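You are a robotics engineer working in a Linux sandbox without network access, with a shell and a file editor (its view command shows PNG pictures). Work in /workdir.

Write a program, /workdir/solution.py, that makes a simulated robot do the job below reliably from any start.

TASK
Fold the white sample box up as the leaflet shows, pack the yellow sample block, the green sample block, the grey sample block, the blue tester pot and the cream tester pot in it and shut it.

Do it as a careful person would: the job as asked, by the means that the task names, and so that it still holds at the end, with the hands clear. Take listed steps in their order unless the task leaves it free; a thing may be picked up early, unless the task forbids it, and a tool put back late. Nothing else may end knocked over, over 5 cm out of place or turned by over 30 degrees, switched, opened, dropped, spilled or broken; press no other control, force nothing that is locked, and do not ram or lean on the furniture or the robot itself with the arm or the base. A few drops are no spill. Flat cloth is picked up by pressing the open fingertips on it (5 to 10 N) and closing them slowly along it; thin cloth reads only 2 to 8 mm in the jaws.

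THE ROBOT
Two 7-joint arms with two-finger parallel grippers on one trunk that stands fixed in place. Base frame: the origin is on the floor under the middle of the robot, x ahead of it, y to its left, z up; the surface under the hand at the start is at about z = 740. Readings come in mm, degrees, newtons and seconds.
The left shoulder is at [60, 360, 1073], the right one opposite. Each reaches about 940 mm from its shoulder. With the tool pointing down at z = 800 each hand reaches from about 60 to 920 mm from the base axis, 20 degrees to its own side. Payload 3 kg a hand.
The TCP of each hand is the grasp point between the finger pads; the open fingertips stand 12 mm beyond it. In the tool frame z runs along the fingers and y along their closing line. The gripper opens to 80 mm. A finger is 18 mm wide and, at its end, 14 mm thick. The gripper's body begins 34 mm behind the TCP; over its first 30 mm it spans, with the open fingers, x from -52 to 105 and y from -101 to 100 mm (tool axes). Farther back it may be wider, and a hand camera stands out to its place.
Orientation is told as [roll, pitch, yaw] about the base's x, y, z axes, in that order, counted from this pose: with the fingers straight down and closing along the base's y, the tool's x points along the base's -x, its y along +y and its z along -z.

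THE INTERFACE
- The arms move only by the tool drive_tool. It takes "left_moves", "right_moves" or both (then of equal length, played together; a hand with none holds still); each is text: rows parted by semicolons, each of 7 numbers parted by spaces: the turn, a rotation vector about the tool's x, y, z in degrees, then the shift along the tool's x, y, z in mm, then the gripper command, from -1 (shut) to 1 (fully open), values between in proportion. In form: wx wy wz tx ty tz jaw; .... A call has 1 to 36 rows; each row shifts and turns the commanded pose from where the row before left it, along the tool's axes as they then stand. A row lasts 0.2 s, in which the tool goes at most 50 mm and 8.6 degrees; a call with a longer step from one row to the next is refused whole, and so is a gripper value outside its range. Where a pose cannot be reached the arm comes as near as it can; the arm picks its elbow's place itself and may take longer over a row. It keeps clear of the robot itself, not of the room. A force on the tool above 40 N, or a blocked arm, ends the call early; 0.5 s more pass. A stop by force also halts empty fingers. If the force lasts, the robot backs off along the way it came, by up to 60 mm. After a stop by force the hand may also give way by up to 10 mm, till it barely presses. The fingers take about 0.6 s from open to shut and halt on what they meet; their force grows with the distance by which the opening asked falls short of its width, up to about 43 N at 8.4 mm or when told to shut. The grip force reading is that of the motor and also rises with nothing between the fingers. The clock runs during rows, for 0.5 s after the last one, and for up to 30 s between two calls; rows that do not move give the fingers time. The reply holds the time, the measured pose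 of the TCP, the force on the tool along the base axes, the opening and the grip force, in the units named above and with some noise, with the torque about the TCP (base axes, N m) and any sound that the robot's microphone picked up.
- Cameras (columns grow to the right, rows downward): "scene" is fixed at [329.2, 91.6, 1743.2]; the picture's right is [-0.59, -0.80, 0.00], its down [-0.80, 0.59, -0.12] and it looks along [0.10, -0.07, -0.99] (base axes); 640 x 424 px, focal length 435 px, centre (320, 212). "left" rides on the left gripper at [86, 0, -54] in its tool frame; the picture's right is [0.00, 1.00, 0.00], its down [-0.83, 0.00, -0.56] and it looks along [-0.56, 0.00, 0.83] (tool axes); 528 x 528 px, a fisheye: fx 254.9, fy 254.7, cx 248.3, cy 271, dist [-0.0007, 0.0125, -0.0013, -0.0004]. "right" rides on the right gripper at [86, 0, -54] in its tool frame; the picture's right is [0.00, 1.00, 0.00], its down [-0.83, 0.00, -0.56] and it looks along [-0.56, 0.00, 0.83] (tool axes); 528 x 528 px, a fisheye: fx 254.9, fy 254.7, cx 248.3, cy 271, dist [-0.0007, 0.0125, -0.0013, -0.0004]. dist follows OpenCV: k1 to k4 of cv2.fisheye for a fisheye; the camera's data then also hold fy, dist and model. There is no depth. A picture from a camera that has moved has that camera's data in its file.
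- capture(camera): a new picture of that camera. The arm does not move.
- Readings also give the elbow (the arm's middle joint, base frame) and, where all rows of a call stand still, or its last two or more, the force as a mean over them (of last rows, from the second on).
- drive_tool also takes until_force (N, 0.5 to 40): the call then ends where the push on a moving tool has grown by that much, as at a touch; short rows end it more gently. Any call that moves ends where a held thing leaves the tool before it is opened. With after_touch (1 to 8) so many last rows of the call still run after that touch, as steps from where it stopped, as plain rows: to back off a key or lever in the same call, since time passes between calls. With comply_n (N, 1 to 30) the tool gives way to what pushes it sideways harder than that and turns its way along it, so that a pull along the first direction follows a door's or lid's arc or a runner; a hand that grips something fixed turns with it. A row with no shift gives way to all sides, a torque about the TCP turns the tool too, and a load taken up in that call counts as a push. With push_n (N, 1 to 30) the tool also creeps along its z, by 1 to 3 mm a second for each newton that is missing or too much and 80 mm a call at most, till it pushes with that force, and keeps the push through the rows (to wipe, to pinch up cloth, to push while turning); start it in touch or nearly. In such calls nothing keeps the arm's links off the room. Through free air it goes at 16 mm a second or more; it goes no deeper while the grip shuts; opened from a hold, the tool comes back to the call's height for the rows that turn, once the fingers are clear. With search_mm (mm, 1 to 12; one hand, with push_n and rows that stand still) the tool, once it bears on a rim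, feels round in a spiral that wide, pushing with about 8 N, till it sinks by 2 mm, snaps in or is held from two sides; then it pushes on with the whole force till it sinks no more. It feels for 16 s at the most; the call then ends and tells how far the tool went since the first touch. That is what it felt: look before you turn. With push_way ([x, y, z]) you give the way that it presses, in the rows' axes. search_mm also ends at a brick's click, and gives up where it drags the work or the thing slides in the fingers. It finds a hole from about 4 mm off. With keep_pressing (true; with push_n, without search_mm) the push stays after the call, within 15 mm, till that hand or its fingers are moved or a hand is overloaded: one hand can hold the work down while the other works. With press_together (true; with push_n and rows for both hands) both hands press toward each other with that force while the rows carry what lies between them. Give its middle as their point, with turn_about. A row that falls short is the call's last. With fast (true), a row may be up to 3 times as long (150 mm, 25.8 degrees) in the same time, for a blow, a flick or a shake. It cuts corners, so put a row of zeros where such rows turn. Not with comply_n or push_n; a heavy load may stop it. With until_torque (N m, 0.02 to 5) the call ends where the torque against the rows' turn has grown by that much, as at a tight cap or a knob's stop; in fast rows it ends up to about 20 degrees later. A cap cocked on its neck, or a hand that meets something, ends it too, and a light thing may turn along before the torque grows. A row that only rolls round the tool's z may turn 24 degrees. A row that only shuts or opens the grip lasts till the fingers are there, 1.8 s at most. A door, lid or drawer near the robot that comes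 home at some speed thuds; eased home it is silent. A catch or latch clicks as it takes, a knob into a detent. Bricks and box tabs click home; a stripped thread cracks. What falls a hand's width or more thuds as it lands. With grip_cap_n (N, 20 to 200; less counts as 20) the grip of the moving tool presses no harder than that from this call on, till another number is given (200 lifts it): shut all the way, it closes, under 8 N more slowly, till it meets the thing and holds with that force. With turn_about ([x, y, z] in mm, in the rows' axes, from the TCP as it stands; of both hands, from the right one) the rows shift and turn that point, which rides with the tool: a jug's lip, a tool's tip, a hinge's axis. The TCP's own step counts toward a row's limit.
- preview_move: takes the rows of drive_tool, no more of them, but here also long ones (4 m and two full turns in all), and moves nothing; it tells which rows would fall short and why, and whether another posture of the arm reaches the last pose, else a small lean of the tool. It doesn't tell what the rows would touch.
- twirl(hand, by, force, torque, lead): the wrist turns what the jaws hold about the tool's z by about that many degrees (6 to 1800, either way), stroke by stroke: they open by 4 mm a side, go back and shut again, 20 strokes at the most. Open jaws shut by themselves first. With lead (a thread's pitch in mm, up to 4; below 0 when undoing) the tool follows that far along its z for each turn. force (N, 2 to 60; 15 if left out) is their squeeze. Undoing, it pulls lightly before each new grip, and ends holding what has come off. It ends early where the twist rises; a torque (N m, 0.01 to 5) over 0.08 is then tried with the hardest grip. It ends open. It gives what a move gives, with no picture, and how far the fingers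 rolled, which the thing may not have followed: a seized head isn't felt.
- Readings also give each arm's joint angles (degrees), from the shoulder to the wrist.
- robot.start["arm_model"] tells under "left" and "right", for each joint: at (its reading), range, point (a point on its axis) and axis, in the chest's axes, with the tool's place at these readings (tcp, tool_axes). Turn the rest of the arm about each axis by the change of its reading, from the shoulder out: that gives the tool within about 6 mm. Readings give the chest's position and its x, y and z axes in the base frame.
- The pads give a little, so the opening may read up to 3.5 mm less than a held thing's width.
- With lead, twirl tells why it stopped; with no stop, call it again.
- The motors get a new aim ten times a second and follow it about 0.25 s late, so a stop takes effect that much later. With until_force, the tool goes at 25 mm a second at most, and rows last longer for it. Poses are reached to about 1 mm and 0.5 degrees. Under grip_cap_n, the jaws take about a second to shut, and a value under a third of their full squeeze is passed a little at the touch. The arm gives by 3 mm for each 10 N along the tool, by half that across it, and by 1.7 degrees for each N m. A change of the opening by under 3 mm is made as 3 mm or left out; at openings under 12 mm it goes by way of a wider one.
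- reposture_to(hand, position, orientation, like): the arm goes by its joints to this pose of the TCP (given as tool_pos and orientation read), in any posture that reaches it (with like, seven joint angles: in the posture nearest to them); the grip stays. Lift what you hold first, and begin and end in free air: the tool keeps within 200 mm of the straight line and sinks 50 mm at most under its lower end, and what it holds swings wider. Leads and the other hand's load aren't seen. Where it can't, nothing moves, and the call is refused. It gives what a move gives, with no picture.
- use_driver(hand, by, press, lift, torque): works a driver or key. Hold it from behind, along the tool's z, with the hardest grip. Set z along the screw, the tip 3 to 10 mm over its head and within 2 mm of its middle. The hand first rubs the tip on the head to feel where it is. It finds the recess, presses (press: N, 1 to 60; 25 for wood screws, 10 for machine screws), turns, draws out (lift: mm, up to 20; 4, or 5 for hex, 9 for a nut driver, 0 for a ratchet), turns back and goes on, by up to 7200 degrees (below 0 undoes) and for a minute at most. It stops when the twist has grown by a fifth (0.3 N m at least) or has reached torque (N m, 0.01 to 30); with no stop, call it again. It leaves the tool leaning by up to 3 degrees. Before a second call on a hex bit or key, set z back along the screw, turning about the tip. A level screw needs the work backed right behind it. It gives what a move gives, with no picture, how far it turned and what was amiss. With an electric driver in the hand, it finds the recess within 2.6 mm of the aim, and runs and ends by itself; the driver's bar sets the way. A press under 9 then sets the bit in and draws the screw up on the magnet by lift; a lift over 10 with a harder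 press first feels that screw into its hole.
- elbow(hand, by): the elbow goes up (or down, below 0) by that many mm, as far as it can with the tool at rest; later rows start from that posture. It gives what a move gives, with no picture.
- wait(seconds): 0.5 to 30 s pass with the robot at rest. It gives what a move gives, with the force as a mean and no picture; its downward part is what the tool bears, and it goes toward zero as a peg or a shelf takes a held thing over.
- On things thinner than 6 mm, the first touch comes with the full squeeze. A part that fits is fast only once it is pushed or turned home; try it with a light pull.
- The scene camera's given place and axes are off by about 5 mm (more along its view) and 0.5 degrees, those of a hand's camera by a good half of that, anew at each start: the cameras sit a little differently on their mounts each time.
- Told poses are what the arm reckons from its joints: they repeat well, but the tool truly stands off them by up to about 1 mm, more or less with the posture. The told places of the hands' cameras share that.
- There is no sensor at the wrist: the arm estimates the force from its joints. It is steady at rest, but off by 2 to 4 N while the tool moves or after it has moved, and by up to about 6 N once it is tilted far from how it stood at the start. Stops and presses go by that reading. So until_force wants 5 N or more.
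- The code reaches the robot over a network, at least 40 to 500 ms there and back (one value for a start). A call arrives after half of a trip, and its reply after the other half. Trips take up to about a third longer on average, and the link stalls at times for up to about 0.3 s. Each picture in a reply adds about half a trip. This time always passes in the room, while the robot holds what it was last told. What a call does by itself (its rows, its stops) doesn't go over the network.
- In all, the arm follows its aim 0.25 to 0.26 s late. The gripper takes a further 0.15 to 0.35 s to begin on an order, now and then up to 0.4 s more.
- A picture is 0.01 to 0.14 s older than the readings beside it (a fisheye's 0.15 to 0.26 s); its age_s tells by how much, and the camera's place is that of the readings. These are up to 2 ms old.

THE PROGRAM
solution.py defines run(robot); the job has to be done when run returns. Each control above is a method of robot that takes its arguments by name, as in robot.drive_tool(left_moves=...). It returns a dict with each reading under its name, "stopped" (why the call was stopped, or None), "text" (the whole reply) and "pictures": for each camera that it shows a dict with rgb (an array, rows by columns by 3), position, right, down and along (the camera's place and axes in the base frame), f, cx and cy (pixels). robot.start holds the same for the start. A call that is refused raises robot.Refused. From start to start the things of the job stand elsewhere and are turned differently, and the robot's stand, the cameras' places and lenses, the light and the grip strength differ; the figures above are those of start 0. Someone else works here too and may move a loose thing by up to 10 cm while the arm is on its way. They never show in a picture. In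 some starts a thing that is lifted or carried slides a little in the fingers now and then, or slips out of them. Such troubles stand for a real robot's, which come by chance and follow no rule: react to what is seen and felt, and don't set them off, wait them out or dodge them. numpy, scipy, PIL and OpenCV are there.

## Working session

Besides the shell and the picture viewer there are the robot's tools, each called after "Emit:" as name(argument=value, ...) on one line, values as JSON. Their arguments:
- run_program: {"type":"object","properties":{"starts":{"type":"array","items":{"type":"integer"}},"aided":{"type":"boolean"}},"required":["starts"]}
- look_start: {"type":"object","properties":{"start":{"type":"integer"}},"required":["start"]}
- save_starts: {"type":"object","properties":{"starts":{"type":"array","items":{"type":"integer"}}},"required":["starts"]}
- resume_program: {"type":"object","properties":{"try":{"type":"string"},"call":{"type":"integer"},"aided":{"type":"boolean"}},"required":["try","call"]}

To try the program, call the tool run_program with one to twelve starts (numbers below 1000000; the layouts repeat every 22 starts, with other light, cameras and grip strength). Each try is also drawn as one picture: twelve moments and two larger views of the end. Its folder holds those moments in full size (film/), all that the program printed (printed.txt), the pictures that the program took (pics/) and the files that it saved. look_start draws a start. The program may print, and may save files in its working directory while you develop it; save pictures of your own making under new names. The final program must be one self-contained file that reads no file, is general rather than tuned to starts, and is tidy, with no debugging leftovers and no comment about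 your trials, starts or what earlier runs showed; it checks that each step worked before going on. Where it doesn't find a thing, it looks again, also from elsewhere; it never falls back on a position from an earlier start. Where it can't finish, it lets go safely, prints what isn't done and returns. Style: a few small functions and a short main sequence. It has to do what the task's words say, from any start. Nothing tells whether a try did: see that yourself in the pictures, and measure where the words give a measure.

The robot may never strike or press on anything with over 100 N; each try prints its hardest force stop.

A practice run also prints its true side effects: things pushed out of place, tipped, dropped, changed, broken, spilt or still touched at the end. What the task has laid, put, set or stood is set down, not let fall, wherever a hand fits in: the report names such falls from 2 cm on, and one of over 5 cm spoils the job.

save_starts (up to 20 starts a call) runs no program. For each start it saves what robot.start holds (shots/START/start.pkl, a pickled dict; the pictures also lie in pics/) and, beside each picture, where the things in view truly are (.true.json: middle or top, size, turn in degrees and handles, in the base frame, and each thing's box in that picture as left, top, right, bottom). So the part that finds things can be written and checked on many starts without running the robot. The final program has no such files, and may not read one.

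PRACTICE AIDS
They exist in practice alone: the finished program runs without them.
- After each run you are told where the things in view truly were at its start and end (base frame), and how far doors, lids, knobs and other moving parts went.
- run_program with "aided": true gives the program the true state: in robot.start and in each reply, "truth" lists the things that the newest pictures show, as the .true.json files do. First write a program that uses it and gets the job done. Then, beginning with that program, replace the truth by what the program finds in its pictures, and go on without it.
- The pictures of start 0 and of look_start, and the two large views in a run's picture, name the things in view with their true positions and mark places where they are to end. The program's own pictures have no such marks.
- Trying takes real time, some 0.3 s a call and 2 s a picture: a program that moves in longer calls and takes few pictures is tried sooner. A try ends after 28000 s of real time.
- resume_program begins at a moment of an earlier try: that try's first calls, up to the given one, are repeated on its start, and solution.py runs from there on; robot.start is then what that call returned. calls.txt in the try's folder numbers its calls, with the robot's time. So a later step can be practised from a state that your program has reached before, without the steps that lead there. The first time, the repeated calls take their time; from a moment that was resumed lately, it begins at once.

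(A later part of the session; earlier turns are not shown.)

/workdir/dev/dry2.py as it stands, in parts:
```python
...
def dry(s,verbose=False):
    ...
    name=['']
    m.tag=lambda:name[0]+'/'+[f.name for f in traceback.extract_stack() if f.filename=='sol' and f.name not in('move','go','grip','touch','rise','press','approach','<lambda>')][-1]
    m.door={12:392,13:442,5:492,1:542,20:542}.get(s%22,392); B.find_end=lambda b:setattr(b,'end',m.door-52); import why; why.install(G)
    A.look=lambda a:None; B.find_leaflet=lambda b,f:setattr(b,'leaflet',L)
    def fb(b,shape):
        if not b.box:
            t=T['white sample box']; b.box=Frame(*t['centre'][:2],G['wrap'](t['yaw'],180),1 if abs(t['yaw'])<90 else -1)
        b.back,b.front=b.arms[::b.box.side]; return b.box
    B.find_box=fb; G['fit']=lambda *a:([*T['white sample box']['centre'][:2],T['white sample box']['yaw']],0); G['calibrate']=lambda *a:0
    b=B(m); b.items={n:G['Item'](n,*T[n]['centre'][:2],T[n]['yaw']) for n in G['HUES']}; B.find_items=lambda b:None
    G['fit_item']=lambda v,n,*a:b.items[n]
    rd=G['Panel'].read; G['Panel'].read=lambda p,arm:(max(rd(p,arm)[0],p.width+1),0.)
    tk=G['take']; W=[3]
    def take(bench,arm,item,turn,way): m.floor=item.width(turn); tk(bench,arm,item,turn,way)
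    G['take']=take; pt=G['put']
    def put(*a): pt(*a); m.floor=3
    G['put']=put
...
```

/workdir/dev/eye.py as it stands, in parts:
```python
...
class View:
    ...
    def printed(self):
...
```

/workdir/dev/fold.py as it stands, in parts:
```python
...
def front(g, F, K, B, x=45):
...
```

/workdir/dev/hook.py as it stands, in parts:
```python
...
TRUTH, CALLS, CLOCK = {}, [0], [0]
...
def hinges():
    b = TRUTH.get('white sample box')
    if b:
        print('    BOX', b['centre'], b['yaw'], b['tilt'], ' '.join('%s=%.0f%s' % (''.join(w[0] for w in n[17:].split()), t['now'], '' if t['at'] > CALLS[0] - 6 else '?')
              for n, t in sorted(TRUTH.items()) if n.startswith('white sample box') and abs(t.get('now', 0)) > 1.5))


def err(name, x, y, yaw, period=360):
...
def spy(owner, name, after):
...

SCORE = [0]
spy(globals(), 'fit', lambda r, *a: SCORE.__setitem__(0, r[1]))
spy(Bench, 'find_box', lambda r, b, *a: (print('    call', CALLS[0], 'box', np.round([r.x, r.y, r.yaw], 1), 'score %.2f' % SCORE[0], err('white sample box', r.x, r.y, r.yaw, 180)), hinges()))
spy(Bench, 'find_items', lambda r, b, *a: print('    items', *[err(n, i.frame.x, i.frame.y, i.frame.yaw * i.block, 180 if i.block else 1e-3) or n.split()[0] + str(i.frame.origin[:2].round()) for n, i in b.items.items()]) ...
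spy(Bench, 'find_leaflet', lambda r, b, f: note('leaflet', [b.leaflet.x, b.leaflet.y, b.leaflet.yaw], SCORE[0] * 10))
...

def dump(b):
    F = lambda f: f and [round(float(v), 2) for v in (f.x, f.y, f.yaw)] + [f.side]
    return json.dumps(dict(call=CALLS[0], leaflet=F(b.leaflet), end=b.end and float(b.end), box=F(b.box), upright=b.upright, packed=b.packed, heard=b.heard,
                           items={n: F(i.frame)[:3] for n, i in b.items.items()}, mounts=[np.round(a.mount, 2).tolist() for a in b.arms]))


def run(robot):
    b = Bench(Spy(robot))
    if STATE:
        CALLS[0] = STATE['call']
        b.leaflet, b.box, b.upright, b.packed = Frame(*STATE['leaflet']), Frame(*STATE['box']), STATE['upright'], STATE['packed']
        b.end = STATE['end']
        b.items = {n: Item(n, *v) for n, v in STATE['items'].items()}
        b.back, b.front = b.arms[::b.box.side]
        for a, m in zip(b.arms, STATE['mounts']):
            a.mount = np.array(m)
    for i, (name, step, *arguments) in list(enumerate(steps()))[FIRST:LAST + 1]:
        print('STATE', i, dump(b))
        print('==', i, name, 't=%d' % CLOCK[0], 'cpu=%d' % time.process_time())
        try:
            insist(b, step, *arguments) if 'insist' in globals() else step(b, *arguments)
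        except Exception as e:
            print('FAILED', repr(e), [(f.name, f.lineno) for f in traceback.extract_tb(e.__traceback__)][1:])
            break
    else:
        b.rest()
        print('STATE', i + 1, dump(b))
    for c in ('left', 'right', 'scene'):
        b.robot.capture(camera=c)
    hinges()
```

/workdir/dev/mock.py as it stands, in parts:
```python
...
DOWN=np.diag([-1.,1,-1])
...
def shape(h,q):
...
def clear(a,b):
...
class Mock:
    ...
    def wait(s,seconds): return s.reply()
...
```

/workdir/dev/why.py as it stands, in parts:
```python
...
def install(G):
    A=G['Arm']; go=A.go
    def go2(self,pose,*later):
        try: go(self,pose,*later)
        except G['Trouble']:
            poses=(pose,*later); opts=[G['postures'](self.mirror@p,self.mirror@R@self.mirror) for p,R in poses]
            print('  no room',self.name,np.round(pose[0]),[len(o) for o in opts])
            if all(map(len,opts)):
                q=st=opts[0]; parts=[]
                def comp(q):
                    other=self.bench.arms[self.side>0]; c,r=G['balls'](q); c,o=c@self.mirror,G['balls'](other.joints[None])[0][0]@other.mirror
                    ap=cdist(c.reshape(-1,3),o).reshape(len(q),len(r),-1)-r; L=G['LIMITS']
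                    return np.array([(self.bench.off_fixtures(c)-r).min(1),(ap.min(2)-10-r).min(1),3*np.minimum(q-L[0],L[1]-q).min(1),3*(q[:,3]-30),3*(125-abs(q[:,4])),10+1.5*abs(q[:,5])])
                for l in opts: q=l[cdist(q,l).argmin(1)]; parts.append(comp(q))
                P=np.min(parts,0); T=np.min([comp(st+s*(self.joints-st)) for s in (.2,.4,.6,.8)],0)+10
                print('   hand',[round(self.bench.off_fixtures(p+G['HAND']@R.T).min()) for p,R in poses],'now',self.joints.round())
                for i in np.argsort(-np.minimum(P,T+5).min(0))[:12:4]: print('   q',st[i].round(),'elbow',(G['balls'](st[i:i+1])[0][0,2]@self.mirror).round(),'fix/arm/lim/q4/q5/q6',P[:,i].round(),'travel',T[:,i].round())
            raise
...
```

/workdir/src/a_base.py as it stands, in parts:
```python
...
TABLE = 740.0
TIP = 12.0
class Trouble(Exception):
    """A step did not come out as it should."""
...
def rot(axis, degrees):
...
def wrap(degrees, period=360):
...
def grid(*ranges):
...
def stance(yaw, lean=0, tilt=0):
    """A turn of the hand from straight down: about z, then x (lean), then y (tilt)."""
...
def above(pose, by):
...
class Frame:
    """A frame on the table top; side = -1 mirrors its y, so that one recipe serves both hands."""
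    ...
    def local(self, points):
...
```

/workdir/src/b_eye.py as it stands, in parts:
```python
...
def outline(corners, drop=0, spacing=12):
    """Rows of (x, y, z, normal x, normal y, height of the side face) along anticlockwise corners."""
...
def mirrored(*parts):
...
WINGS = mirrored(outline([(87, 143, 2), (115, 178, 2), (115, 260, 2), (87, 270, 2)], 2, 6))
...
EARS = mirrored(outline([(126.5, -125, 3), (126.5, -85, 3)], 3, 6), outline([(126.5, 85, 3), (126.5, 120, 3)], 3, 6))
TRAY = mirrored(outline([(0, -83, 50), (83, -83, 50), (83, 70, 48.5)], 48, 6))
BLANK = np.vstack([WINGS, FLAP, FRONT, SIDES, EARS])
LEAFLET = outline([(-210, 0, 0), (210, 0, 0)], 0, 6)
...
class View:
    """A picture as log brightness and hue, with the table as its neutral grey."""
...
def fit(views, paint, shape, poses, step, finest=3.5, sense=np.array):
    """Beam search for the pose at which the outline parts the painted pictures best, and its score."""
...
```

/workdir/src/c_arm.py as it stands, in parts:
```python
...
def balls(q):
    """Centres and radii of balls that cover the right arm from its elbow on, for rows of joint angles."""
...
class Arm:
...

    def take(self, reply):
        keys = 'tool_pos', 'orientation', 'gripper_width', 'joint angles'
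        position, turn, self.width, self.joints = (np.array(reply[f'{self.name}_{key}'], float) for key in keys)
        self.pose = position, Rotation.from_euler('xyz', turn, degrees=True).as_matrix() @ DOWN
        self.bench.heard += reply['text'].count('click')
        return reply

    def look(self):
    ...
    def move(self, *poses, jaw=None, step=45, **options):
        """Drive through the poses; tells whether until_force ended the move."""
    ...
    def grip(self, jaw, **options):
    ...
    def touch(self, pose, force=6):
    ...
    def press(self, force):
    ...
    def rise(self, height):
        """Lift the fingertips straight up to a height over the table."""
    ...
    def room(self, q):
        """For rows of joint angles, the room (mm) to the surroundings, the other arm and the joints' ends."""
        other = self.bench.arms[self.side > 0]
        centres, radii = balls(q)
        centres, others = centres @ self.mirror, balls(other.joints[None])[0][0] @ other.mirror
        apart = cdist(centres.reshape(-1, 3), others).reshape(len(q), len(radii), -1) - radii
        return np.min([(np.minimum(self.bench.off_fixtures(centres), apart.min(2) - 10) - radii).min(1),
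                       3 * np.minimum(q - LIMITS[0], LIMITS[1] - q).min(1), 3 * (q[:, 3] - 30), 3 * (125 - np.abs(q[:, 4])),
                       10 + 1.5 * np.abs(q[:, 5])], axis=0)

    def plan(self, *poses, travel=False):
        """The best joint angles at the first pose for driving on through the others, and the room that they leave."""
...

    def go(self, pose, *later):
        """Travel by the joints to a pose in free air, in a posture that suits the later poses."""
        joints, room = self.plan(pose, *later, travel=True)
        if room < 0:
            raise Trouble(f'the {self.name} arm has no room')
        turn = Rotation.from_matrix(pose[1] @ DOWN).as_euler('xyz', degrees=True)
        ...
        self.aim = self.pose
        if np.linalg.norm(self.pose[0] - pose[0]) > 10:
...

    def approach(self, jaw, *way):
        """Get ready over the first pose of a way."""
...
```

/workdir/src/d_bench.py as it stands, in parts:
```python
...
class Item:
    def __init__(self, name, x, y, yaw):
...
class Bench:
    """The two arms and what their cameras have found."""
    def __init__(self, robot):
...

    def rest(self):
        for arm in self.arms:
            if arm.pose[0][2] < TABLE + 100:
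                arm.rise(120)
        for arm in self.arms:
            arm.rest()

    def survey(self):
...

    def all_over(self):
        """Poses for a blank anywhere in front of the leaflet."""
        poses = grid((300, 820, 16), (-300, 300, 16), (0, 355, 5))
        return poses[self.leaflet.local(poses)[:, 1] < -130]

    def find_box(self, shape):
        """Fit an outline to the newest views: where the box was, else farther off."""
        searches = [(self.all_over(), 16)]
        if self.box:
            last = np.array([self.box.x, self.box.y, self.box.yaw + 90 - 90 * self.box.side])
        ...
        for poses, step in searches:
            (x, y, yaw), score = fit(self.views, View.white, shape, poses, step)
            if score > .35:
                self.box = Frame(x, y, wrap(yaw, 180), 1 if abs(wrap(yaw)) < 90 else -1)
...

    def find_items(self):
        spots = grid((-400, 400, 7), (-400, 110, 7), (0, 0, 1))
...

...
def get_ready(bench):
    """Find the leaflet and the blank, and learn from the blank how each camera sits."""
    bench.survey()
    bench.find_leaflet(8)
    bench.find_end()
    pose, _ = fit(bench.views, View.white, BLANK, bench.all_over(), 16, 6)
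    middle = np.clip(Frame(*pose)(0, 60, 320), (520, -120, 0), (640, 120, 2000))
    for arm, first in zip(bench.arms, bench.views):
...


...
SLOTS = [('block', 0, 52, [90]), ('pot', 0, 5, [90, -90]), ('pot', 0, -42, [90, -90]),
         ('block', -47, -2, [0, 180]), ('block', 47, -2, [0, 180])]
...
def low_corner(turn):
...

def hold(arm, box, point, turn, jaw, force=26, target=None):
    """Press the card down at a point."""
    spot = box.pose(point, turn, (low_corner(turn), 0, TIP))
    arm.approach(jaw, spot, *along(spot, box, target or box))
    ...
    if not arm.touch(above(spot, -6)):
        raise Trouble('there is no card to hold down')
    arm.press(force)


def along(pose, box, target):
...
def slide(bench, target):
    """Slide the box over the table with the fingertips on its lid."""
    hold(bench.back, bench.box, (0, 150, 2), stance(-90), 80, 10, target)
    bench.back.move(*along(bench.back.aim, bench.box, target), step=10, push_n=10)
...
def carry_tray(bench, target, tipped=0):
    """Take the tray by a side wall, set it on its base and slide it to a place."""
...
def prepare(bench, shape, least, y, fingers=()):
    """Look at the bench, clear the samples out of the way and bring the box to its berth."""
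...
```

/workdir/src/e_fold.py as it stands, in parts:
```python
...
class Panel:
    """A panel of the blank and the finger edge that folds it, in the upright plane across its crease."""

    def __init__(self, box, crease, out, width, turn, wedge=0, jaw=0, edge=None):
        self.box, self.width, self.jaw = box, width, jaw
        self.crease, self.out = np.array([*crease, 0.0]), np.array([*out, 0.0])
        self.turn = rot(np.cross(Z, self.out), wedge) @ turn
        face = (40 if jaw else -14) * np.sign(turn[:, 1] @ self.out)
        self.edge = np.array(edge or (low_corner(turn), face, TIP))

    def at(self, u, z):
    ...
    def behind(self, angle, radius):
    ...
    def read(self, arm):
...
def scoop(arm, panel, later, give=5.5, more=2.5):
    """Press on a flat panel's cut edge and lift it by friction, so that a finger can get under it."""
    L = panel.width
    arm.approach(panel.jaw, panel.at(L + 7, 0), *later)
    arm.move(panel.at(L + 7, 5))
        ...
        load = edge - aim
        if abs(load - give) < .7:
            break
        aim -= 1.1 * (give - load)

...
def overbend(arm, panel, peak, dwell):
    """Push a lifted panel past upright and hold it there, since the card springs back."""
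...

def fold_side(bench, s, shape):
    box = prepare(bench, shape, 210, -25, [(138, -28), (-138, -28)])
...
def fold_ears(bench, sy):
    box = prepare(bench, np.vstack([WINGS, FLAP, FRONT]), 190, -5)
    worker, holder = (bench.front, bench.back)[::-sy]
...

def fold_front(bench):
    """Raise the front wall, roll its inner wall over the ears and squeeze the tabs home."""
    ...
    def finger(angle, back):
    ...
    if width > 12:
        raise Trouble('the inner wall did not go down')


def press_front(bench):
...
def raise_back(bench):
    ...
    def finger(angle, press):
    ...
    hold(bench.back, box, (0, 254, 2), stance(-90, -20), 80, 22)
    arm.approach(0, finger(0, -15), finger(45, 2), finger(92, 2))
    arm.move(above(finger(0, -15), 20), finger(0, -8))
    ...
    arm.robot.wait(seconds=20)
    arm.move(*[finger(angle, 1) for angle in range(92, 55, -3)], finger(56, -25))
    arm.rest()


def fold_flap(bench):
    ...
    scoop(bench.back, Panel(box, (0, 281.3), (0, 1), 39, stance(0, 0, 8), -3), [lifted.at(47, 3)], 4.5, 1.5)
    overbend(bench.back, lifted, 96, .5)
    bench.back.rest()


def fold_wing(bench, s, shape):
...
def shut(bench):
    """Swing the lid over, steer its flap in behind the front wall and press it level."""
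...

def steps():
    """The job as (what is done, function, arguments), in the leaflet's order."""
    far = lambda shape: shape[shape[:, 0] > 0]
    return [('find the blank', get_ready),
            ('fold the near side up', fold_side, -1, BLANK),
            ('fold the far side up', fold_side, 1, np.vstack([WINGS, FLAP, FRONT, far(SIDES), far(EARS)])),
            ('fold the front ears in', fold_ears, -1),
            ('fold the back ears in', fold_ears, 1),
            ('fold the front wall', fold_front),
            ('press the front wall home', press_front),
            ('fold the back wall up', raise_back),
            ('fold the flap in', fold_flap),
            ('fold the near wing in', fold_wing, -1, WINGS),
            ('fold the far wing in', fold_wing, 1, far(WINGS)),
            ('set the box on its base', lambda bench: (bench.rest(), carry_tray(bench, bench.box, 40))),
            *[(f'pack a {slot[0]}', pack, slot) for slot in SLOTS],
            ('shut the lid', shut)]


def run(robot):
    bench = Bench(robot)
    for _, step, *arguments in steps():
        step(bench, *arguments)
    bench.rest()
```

View /workdir/v/s.png

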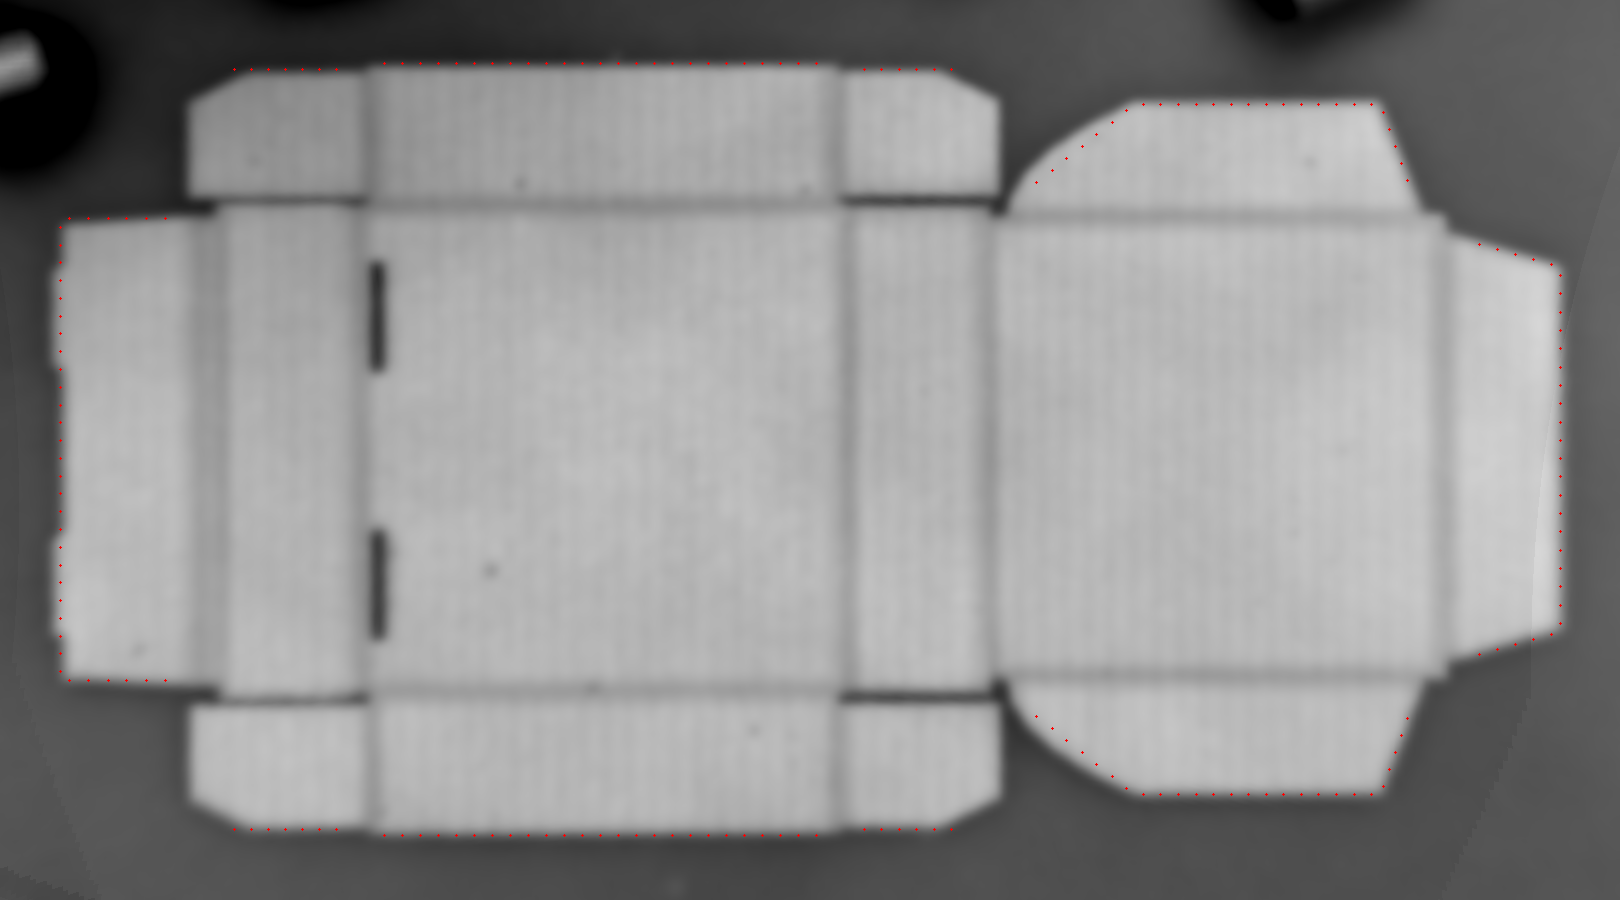

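```bash
cd /workdir && python3 - <<'EOF'
p='/workdir/src/b_eye.py'; s=open(p).read()
a=s.index("WINGS = "); b=s.index("TRAY = ")
s=s[:a]+'''WINGS = mirrored(outline([(90, 142, 2), (101, 153, 2), (115.5, 177, 2), (115.5, 261, 2), (88, 270.5, 2)], 2, 6))
FLAP = mirrored(outline([(69.5, 290, 2), (61.5, 320, 2), (0, 320, 2)], 2, 6))
FRONT = mirrored(outline([(0, -179.5, 3), (28, -179.5, 3)], 3, 6), outline([(28, -182, 3), (60, -182, 3)], 3, 6),
                 outline([(76, -179.5, 3), (77.5, -142, 3)], 3, 6))
SIDES = mirrored(outline([(128, -117, 3), (128, 113, 3)], 3, 6))
SIDES[np.abs(SIDES[:, 1]) > 78, 0] *= 126 / 128
'''.replace('''SIDES = mirrored(outline([(128, -117, 3), (128, 113, 3)], 3, 6))
SIDES[np.abs(SIDES[:, 1]) > 78, 0] *= 126 / 128
''','''SIDES = mirrored(outline([(126, -117, 3), (126, -80, 3), (128, -77, 3), (128, 77, 3), (126, 80, 3), (126, 113, 3)], 3, 6))
''')+s[b:]
s=s.replace("BLANK = np.vstack([WINGS, FLAP, FRONT, SIDES, EARS])","LID = np.vstack([WINGS, FLAP])\nBLANK = np.vstack([LID, FRONT, SIDES])")
open(p,'w').write(s)

p='/workdir/src/d_bench.py'; s=open(p).read()
s=s.replace('''    def find_items(self):''','''    def shows(self, shape):
        """Whether the newest views show this outline of the box."""
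        pose = np.array([[self.box.x, self.box.y, self.box.yaw + 90 - 90 * self.box.side]])
        return fit(self.views, View.white, shape * [self.box.side, 1, 1, self.box.side, 1, 1], pose, 2)[1] > .3

    def find_items(self):''')
s=s.replace("fit(self.views, View.white, shape, poses, step)\n","fit(self.views, View.white, shape, poses, step)\n")
open(p,'w').write(s)
EOF
grep -n "side" src/d_bench.py | head -20
```

```text
84:        """How far to the side the bench ends; past that end, the floor shows redder than the top."""
100:            last = np.array([self.box.x, self.box.y, self.box.yaw + 90 - 90 * self.box.side])
106:                self.back, self.front = self.arms[::self.box.side]
112:        pose = np.array([[self.box.x, self.box.y, self.box.yaw + 90 - 90 * self.box.side]])
113:        return fit(self.views, View.white, shape * [self.box.side, 1, 1, self.box.side, 1, 1], pose, 2)[1] > .3
123:        yaw, y = wrap(self.leaflet.yaw + 90, 180), y * self.box.side
126:        return Frame(foot + gap, y, yaw, self.box.side)
139:            arm.go((middle, stance(yaw * arm.side) @ DOWN))
183:            near = arm.side * item.frame.y / 100
189:    """Set an item down at the nearest free spot outside a zone."""
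284:    """Take the tray by a side wall, set it on its base and slide it to a place."""
295:        raise Trouble('the side wall was not grasped')
```

```bash
cd /workdir && python3 - <<'EOF'
p='/workdir/src/d_bench.py'; s=open(p).read()
a=s.index("    def all_over"); b=s.index("    def find_items")
s=s[:a]+'''    def fit_box(self, views, shape, far, step):
        """The best place for an outline of the box near the place where it was, and its score."""
        box = self.box
        poses = grid((-far, far, step), (-far, far, step), (-far / 4, far / 4, step / 2)) + [box.x, box.y, box.yaw + 90 - 90 * box.side]
        (x, y, yaw), score = fit(views, View.white, shape * [box.side, 1, 1, box.side, 1, 1], poses, step)
        return Frame(x, y, wrap(yaw, 180), box.side), score

    def find_box(self, shape):
        self.survey()
        box, score = max((self.fit_box(self.views, shape, *search) for search in ((8, 2), (120, 8))), key=lambda found: found[1])
        if score < .25:
            raise Trouble('the box is not to be seen')
        self.box, self.shape = box, shape
        return box

    def confirm(self, arm):
        """Make sure that the box has not been moved since it was found."""
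        views = [arm.look()]
        if self.fit_box(views, self.shape, 104, 8)[1] > self.fit_box(views, self.shape, 2, 2)[1] + .1:
            raise Trouble('the box has been moved')

    def check_gone(self, panel, rest):
        """Make sure that an outline is no longer where it was, seen from the rest of the box."""
        self.find_box(rest)
        if self.fit_box(self.views, panel, 0, 1)[1] > .3:
            raise Trouble('the card did not fold')

'''+s[b:]
s=s.replace('''    pose, _ = fit(bench.views, View.white, BLANK, bench.all_over(), 16, 6)
    middle = np.clip(Frame(*pose)(0, 60, 320),''','''    poses = grid((300, 820, 16), (-300, 300, 16), (0, 355, 5))
    pose, score = fit(bench.views, View.white, BLANK, poses[bench.leaflet.local(poses)[:, 1] < -130], 16, 6)
    if score < .4:
        raise Trouble('the blank is not to be seen')
    bench.box = Frame(*pose[:2], wrap(pose[2], 180), 1 if abs(wrap(pose[2])) < 90 else -1)
    bench.back, bench.front = bench.arms[::bench.box.side]
    middle = np.clip(bench.box(0, 60, 320),''')
s=s.replace('''        bench.survey()
        box, _ = bench.find_box(shape), bench.find_items()
''','''        box = bench.find_box(shape)
        bench.find_items()
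''')
s=s.replace('''def hold(arm, box, point, turn, jaw, force=26, target=None):
    """Press the card down at a point."""
    spot''','''def hold(arm, point, turn, jaw, force=26, target=None):
    """Press the card down at a point."""
    box = arm.bench.box
    spot''').replace('''        raise Trouble('there is no card to hold down')
    arm.press(force)
''','''        raise Trouble('there is no card to hold down')
    arm.press(force)
    arm.bench.confirm(arm.other)
''').replace("hold(bench.back, bench.box, (0, 150","hold(bench.back, (0, 150")
s=s.replace('''    def rest(self):
        for arm in self.arms:
            if arm.pose[0][2] < TABLE + 100:
                arm.rise(120)
''','''    def rest(self):
        for arm in self.arms:
            arm.let_go()
''')
open(p,'w').write(s)

p='/workdir/src/c_arm.py'; s=open(p).read()
s=s.replace("        other = self.bench.arms[self.side > 0]\n","").replace("balls(other.joints[None])[0][0] @ other.mirror","balls(self.other.joints[None])[0][0] @ self.other.mirror")
s=s.replace('''    def take(self, reply):''','''    @property
    def other(self):
        return self.bench.arms[self.side > 0]

    def take(self, reply):''')
s=s.replace('''    def rest(self):
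        pose = np.array([600, 300 * self.side, 1130]), DOWN
        if np.linalg.norm(self.pose[0] - pose[0]) > 5:
            self.rise(120 if self.bench.leaflet else 380)
            self.go(pose)
''','''    def let_go(self):
        """Set down whatever is still in the fingers and lift the hand off the work."""
        if self.jaw == 0 and self.width > 30:
            self.touch(above(self.aim, TABLE + TIP + 4 - self.aim[0][2]), 8)
        if self.jaw == 0 and self.width > 1.5:
            self.grip(self.width + 10)
        if self.pose[0][2] < TABLE + 100:
            self.rise(120)

    def rest(self):
        pose = np.array([600, 300 * self.side, 1130]), DOWN
        if np.linalg.norm(self.pose[0] - pose[0]) > 10:
            self.rise(120 if self.bench.leaflet else 380)
            self.go(pose, least=-40)
''').replace("def go(self, pose, *later):","def go(self, pose, *later, least=0):").replace("if room < 0:\n            raise Trouble(f'the {self.name} arm has no room')","if room < least:\n            raise Trouble(f'the {self.name} arm has no room')")
open(p,'w').write(s)

p='/workdir/src/e_fold.py'; s=open(p).read()
import re
s=re.sub(r"hold\((bench\.back|bench\.front|holder|front), box, ",r"hold(\1, ",s)
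s=s.replace('''    def __init__(self, box, crease, out, width, turn, wedge=0, jaw=0, edge=None):
        self.box, self.width, self.jaw = box, width, jaw''','''    def __init__(self, box, crease, out, width, turn, wedge=0, edge=None):
        self.box, self.width = box, width''').replace('''        face = (40 if jaw else -14) * np.sign(turn[:, 1] @ self.out)
        self.edge = np.array(edge or (low_corner(turn), face, TIP))''','''        self.edge = np.array(edge or (low_corner(turn), -14 * np.sign(turn[:, 1] @ self.out), TIP))''').replace("arm.approach(panel.jaw,","arm.approach(0,")
s=s.replace('''        if abs(load - give) < .7:
            break
''','''        if edge < L - 9:
            return arm.move(panel.at(L + 8, 3), step=10)
        if abs(load - give) < .7:
            break
''')
a=s.index("def fold_side"); b=s.index("def fold_front")
s=s[:a]+'''def half(shape, s):
    return shape[shape[:, 0] * s > 0]


def fold_side(bench, s):
    flat = np.vstack([LID, FRONT, half(SIDES, -min(s, 0))])
    box = prepare(bench, np.vstack([flat, half(SIDES, s)]), 195 - 45 * s, -25, [(150, -28), (-150, -28)])
    hold(bench.back, (-34 * s, 57, 3), stance(-90, -5), 64)
    panel = Panel(box, (81.5 * s, -28), (s, 0), 47, stance(90, 15))
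    scoop(bench.front, Panel(box, (81.5 * s, -28), (s, 0), 47, stance(90, 15), -3), [panel.behind(153, 38)])
    overbend(bench.front, panel, 153, 28)
    bench.front.rest()
    bench.check_gone(half(SIDES, s), flat)


def fold_ear(bench, sx, sy):
    """Pinch an ear and turn it about its crease."""
    box = prepare(bench, np.vstack([LID, FRONT]), 178, -5)
    arm, holder = (bench.front, bench.back)[::-sy]

    def pose(angle, yaw, up=41):
        swing = rot(Y, 8 * sx) @ rot(Z, sx * sy * angle)
        return box.pose([81.5 * sx, 78.3 * sy, 1.5] + swing @ [0, 38 * sy - 2, up], swing @ stance(yaw), (0, 0, 0))

    hold(holder, (0, 30 - 180 * sy, 3), stance(90 * sy, 10 * sy), 80)
    ways = {yaw: [pose(angle, yaw) for angle in range(0, 150, 21)] for yaw in (90, -90)}
    yaw = max(ways, key=lambda yaw: arm.plan(*ways[yaw])[1])
    arm.approach(50, *ways[yaw])
    arm.move(pose(0, yaw), step=20)
    arm.grip(0, grip_cap_n=20)
    if not 1.5 < arm.width < 6:
        raise Trouble('the ear was not grasped')
    arm.move(*[pose(angle, yaw) for angle in np.linspace(0, 146, 20)[1:]])
    arm.robot.wait(seconds=10)
    arm.move(*[pose(angle, yaw) for angle in np.linspace(146, 85, 9)[1:]])
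    arm.grip(25)
    arm.move(pose(85, yaw, 110))
    arm.rest()


'''+s[b:]
s=s.replace("np.vstack([WINGS, FLAP, FRONT])","np.vstack([LID, FRONT])").replace("np.vstack([WINGS, FLAP])","LID")
s=s.replace('''        raise Trouble('the inner wall did not go down')
''','''        raise Trouble('the inner wall did not go down')
    bench.check_gone(FRONT, LID)
''')
s=s.replace('''finger(56, -25))
    arm.rest()
''','''finger(56, -25))
    arm.rest()
    bench.check_gone(TRAY, LID)
''')
s=s.replace('''    overbend(bench.back, lifted, 96, .5)
    bench.back.rest()
''','''    overbend(bench.back, lifted, 96, .5)
    bench.back.rest()
    bench.check_gone(FLAP, WINGS)
''')
a=s.index("def steps")
s=s[:a]+'''def steps():
    """The job as (what is done, function, arguments), in the leaflet's order."""
    return [('find the blank', get_ready),
            *[('fold a side up', fold_side, s) for s in (-1, 1)],
            *[('fold an ear in', fold_ear, sx, sy) for sy in (-1, 1) for sx in (1, -1)],
            ('fold the front wall', fold_front),
            ('press the front wall home', press_front),
            ('fold the back wall up', raise_back),
            ('fold the flap in', fold_flap),
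            ('fold the near wing in', fold_wing, -1, WINGS),
            ('fold the far wing in', fold_wing, 1, half(WINGS, 1)),
            ('set the box on its base', lambda bench: (bench.rest(), carry_tray(bench, bench.box, 40))),
            *[(f'pack a {slot[0]}', pack, slot) for slot in SLOTS],
            ('shut the lid', shut)]


def insist(bench, step, *arguments):
    """Do a step, and begin it again from a new look when it goes wrong."""
    for _ in range(3):
        try:
            step(bench, *arguments)
            return True
        except (Trouble, bench.robot.Refused) as trouble:
            print('Trouble:', trouble)
    return False


def run(robot):
    bench, todo = Bench(robot), steps()
    while todo and insist(bench, *todo[0][1:]):
        todo.pop(0)
    insist(bench, Bench.rest)
    print('Not done: ' + ', '.join(step[0] for step in todo) if todo else 'The box is folded, packed and shut.')
'''
open(p,'w').write(s)

p='/workdir/dev/hook.py'; s=open(p).read()
s=s.replace("            insist(b, step, *arguments) if 'insist' in globals() else step(b, *arguments)\n","            assert insist(b, step, *arguments)\n")
s=s.replace("print('STATE', i, dump(b))","save('STATE', i, dump(b))").replace("print('STATE', i + 1, dump(b))","save('STATE', i + 1, dump(b))")
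s=s.replace("def dump(b):","def save(*a):\n    print(*a, file=open('states.txt', 'a'), flush=True)\n\n\ndef dump(b):")
s=s.replace("spy(Bench, 'find_items', lambda r, b, *a: print('    items', *[err(n, i.frame.x, i.frame.y, i.frame.yaw * i.block, 180 if i.block else 1e-3) or n.split()[0] + str(i.frame.origin[:2].round()) for n, i in b.items.items()]))",
"""def items_seen(r, b, *a):
    bad = [err(n, i.frame.x, i.frame.y, i.frame.yaw * i.block, 180 if i.block else 1e-3) for n, i in b.items.items() if n in TRUTH and np.hypot(*(i.frame.origin[:2] - TRUTH[n]['centre'][:2])) > 3.5]
    if bad or len(b.items) + len(b.packed) < 5:
        print('    items', len(b.items), *bad)


spy(Bench, 'find_items', items_seen)
spy(Bench, 'fit_box', lambda r, b, v, shape, far, step: SCORES.append('%d:%.2f' % (far, r[1])))""")
s=s.replace("SCORE = [0]","SCORE, SCORES = [0], []").replace("'score %.2f' % SCORE[0], err('white sample box', r.x, r.y, r.yaw, 180)), hinges()))","*SCORES, err('white sample box', r.x, r.y, r.yaw, 180)[5:], end=''), hinges(), SCORES.clear()))")
s=s.replace("        print('    BOX', b['centre'], b['yaw'], b['tilt'], ","        print(' tilt', b['tilt'], ").replace("abs(t.get('now', 0)) > 1.5))\n","abs(t.get('now', 0)) > 1.5), end='')\n    print()\n")
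open(p,'w').write(s)
p='/workdir/mk'; s=open(p).read(); s=s.replace("/printed.txt","/states.txt"); open(p,'w').write(s)
p='/workdir/dev/dry2.py'; s=open(p).read()
a=s.index("    def fb(b,shape)"); b=s.index("B.find_box=fb;")
s=s[:a]+"    def fb(b,shape): b.rest(); return b.box\n    B.confirm=B.check_gone=lambda *a:None\n    "+s[b:]; s=s.replace("['yaw']],0)","['yaw']],1)").replace("G['fit']=lambda *a:([","G['fit']=lambda *a:(np.array([").replace("['yaw']],1)","['yaw']]),1)"); open(p,'w').write(s)
p='/workdir/dev/dry3.py'; s=open(p).read(); s=s.replace("    WHY and","    G['Bench'].confirm=G['Bench'].check_gone=lambda *a:None\n    WHY and"); open(p,'w').write(s)
EOF
OMP_NUM_THREADS=1 python3 dev/dry2.py 4 2>&1 | tail; ./mk 8
```

```text
    for s in map(int,sys.argv[1:]): dry(s)
                                    ~~~^^^
  File "/workdir/dev/dry2.py", line 36, in dry
    for i,(n,f,*a) in enumerate(G['steps']()): name[0]='%d %s'%(i,f.__name__); f(b,*a)
                                                                               ~^^^^^^
  File "sol", line 504, in get_ready
  File "sol", line 443, in survey
  File "sol", line 440, in rest
  File "sol", line 369, in rest
TypeError: install.<locals>.go2() got an unexpected keyword argument 'least'
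```

```bash
cd /workdir && sed -i 's/def go2(self,pose,\*later):/def go2(self,pose,*later,**k):/; s/try: go(self,pose,\*later)/try: go(self,pose,*later,**k)/' dev/why.py; OMP_NUM_THREADS=1 python3 dev/dry2.py 4 2>&1 | tail | cut -c1-200; ./mk 8
```

```text
4 side 1 leaf [688, -40, -91.0] ok {'shift': 3, 'slide': 3, 'carry_tray': 2}
   14 pack/put | lim 0 l1; err -511 l; side -24 l; leaf -50 ll6;
   14 pack/pack | lim 0 l1; err -458 l; side -23 l; leaf -49 ll7;
```

Emit:
run_program(starts=[4], aided=true)

```text
start 4: the program ran to its end; ended at 877 s after 413 calls; force stops 0; side effects: sample box lid is still touched; picture: runs/054_start4/film.png
truly, at the start (base frame, mm): white sample box middle [427.0, 6.0, 742.0], turned -2.0 degrees; yellow sample block middle [610.0, 242.0, 749.0], turned 153.0 degrees; white sample box inside top [427.0, 8.0, 743.0], turned -2.0 degrees; green sample block middle [634.0, 125.0, 749.0], turned -52.0 degrees; grey sample block middle [612.0, -97.0, 749.0], turned 76.0 degrees; blue tester pot middle [544.0, -192.0, 749.0], turned -110.0 degrees; cream tester pot middle [615.0, -207.0, 749.0], turned 18.0 degrees; white sample box right lid wing middle [531.0, 210.0, 741.0], turned to 0.0 degrees (shut 90.0, open 0.0); white sample box lid middle [435.0, 211.0, 741.0], turned to 0.1 degrees (shut 90.0, open 0.0); white sample box right back ear middle [536.0, 106.0, 742.0], turned to -0.0 degrees (shut 90.0, open 0.0); white sample box lid flap middle [440.0, 306.0, 741.0], turned to -0.0 degrees (shut 90.0, open 0.0); white sample box back wall middle [431.0, 111.0, 742.0], turned to -0.1 degrees (shut 90.0, open 0.0); white sample box left lid wing middle [341.0, 218.0, 741.0], turned to 0.0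 degrees (shut 90.0, open 0.0); white sample box left back ear middle [326.0, 115.0, 742.0], turned to -0.0 degrees (shut 90.0, open 0.0); white sample box right side middle [532.0, 1.0, 742.0], turned to -0.0 degrees (shut 90.0, open 0.0); white sample box right front ear middle [527.0, -106.0, 742.0], turned to 0.0 degrees (shut 90.0, open 0.0)
truly, at the end (base frame, mm): white sample box middle [432.0, -8.0, 741.0], turned -2.0 degrees; yellow sample block middle [610.0, 242.0, 749.0], turned 153.0 degrees; white sample box inside top [432.0, -6.0, 743.0], turned -2.0 degrees; green sample block middle [634.0, 125.0, 749.0], turned -52.0 degrees; grey sample block middle [640.0, -100.0, 749.0], turned 89.0 degrees; blue tester pot middle [544.0, -192.0, 749.0], turned -110.0 degrees; cream tester pot middle [615.0, -207.0, 749.0], turned 18.0 degrees; white sample box back wall middle [435.0, 98.0, 741.0], turned to -0.0 degrees (shut 90.0, open 0.0); white sample box lid middle [438.0, 197.0, 741.0], turned to 0.0 degrees (shut 90.0, open 0.0); white sample box right back ear middle [490.0, 71.0, 766.0], turned to 84.9 degrees (shut 90.0, open 0.0); white sample box left back ear middle [378.0, 75.0, 766.0], turned to 84.6 degrees (shut 90.0, open 0.0); white sample box right lid wing middle [533.0, 198.0, 742.0], turned to 0.1 degrees (shut 90.0, open 0.0); white sample box left lid wing middle [343.0, 203.0, 742.0], turned to 0.1 degrees (shut 90.0, open 0.0); white sample box lid flap middle [440.0, 293.0, 742.0], turned to 0.0 degrees (shut 90.0, open 0.0); white sample box right side middle [514.0, -10.0, 765.0], turned to 88.5 degrees (shut 90.0, open 0.0); white sample box left side middle [350.0, -5.0, 765.0], turned to 88.5 degrees (shut 90.0, open 0.0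)
truly, parts that move: white sample box right lid wing turns from 90 (shut) to 0 (open) degrees: 0 at the start, 0 to 0.1 on the way, 0.1 at the end; white sample box lid turns from 90 (shut) to 0 (open) degrees: 0.1 at the start, 0 to 0.2 on the way, 0 at the end; white sample box right back ear turns from 90 (shut) to 0 (open) degrees: -0 at the start, -9.6 to 145.7 on the way, 84.9 at the end; white sample box lid flap turns from 90 (shut) to 0 (open) degrees: -0 at the start, -0 to -0 on the way, 0 at the end; white sample box back wall turns from 90 (shut) to 0 (open) degrees: -0.1 at the start, -0.4 to 0.4 on the way, -0 at the end; white sample box left lid wing turns from 90 (shut) to 0 (open) degrees: 0 at the start, 0 to 0.1 on the way, 0.1 at the end; white sample box left back ear turns from 90 (shut) to 0 (open) degrees: -0 at the start, -26.7 to 145.9 on the way, 84.6 at the end; white sample box right side turns from 90 (shut) to 0 (open) degrees: -0 at the start, -0 to 139.1 on the way, 88.5 at the end
2  -1.9] 104:0.22 2:0.22 8:0.62 120:0.62 (2.4 1.8 0.1) tilt 0 
    scoop 0.2 0.8 4.8 -2.9
    call 105 box [430.9 -21.5  -1.7] 104:0.14 2:0.14 8:0.86 120:0.86 (0.9 0.5 0.3) tilt 0 
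== 2 fold a side up t=218 cpu=36
    call 109 box [431.  -21.5  -1.7] 0:-0.12 8:0.86 120:0.86 (1.0 0.5 0.3) tilt 0 
    scoop -0.0 -4.7 5.0 -1.7
    call 141 box [427.2 -24.1  -2.6] 104:0.46 2:0.46 8:0.85 120:0.85 (1.2 0.9 0.4) tilt 0 lbe=-12? lfe=-12? ls=77?
== 3 fold an ear in t=311 cpu=48
    call 145 box [427.2 -24.1  -2.6] 0:0.03 8:0.85 120:0.85 (1.2 0.9 0.4) tilt 0 lbe=-12? lfe=-12? ls=77?
    call 162 box [428.9  -9.4  -1.9] 104:0.20 2:0.20 8:0.85 120:0.85 (0.9 0.6 0.1) tilt 0 lbe=-12? lfe=-12? ls=77? rs=83?
== 4 fold an ear in t=401 cpu=64
    call 190 box [429.4  -9.6  -1.8] 104:0.29 2:0.29 8:0.86 120:0.86 (1.4 0.4 0.2) tilt 0 lbe=-12? lfe=-12? ls=77? rfe=85 rs=83?
== 5 fold an ear in t=468 cpu=75
    call 218 box [430.4  -9.6  -1.6] 104:0.29 2:0.29 8:0.86 120:0.86 (1.4 0.4 0.4) tilt 0 lbe=-12? lfe=-12? ls=77? rfe=85 rs=81?
== 6 fold an ear in t=534 cpu=85
    call 246 box [430.5  -8.6  -1.7] 104:0.68 2:0.68 8:0.86 120:0.86 (1.5 1.4 0.3) tilt 0 lbe=-12? lfe=85? ls=82? rbe=85 rfe=85 rs=81?
== 7 fold the front wall t=606 cpu=95
    call 274 box [431.3  -8.2  -1.9] 104:0.66 2:0.66 8:0.86 120:0.86 (1.3 0.8 0.1) tilt 0 lbe=-12? lfe=85? ls=82? rbe=85 rfe=85 rs=82?
    scoop 0.0 0.9 4.4 -2.2
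    call 318 box [432.7  -6.9  -1.7] 104:0.35 2:0.35 8:0.87 120:0.87 (1.7 1.1 0.3) tilt 0 lbe=85? lfe=85? ls=81? rbe=85? rfe=87 rs=82?
Trouble: the card did not fold
    call 322 box [431.3  -7.5  -2. ] 0:0.71 8:0.81 120:0.81 (0.3 0.5 -0.0) tilt 0 lbe=85? lfe=85? ls=81? rbe=85? rfe=87 rs=82?
    scoop 0.1 0.3 5.1 -2.3
    call 367 box [431.9  -6.9  -2. ] 104:0.37 2:0.37 8:0.87 120:0.87 (-0.1 1.1 0.0) tilt 0 lbe=85? lfe=85? ls=81? rbe=85? rfe=90 rs=81? wt=74
== 8 press the front wall home t=795 cpu=118
    call 371 box [431.9  -6.9  -2. ] 0:-0.02 8:0.87 120:0.87 (-0.1 1.1 0.0) tilt 0 lbe=85? lfe=85? ls=81? rbe=85? rfe=90 rs=81? wt=74
Trouble: the box has been moved
    call 387 box [431.3  -6.5  -2.1] 104:0.28 2:-0.00 8:0.87 120:0.87 (0.3 1.5 -0.1) tilt 0 lbe=85? lfe=85? ls=88? rbe=85? rfe=90 rs=88? wt=75
Trouble: the box has been moved
    call 403 box [431.8  -6.5  -2. ] 104:0.27 2:0.00 8:0.87 120:0.87 (-0.2 1.5 0.0) tilt 0 lbe=85? lfe=85? ls=88? rbe=85? rfe=90 rs=88? wt=76
Trouble: the box has been moved
FAILED AssertionError() []
 tilt 0 lbe=85 lfe=85? ls=88 rbe=85 rfe=90? rs=88 wt=76?
```

```bash
cd /workdir && ./pr 54 | head -12; ls runs/054_start4/pics | grep png | tr '\n' ' ' | sed 's/.png//g; s/_left/L/g; s/_right/R/g'
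```

```text
== 0 find the blank t=0 cpu=0
    leaflet [689.6 -42.9 -91.7] 9.5
    end 444
    mount [ 3.3 -1.3  2.7 -0.1 -0.9  0.5]
    mount [3.8 1.2 4.8 0.1 0.4 0.5]
    leaflet [689.  -41.4 -91.4] 9.5
== 1 fold a side up t=59 cpu=10
    call 38 box [428.6   6.9  -2.5] 8:0.62 120:0.62 (1.6 0.9 -0.5) tilt 0 
    took grey sample block right 39.3 grey(-2.6 -0.7 0.2)
    call 58 box [428.8   6.8  -2.5] 8:0.63 120:0.62 (1.8 0.8 -0.5) tilt 0 
    call 75 box [429.4 -18.2  -1.9] 104:0.22 2:0.22 8:0.62 120:0.62 (2.4 1.8 0.1) tilt 0 
    scoop 0.2 0.8 4.8 -2.9
000L 000R 000_scene 010L 012R 016L 020L 023L 031R 035R 038R 045L 047R 052R 070L 072R 081R 090L 093R 102R 127L 129R 131L 133R 142R 168L 171R 173L 175R 183R 192L 194R 202R 222L 225R 232R 253L 255R 263L 283L 285R 293L 313L 315R 323R 360L 362R 364L 366R 373R 411L 413R 415L 417R 425R 432L 434R 441R 448L 450R 458R 459L 460R 461_scene 
```

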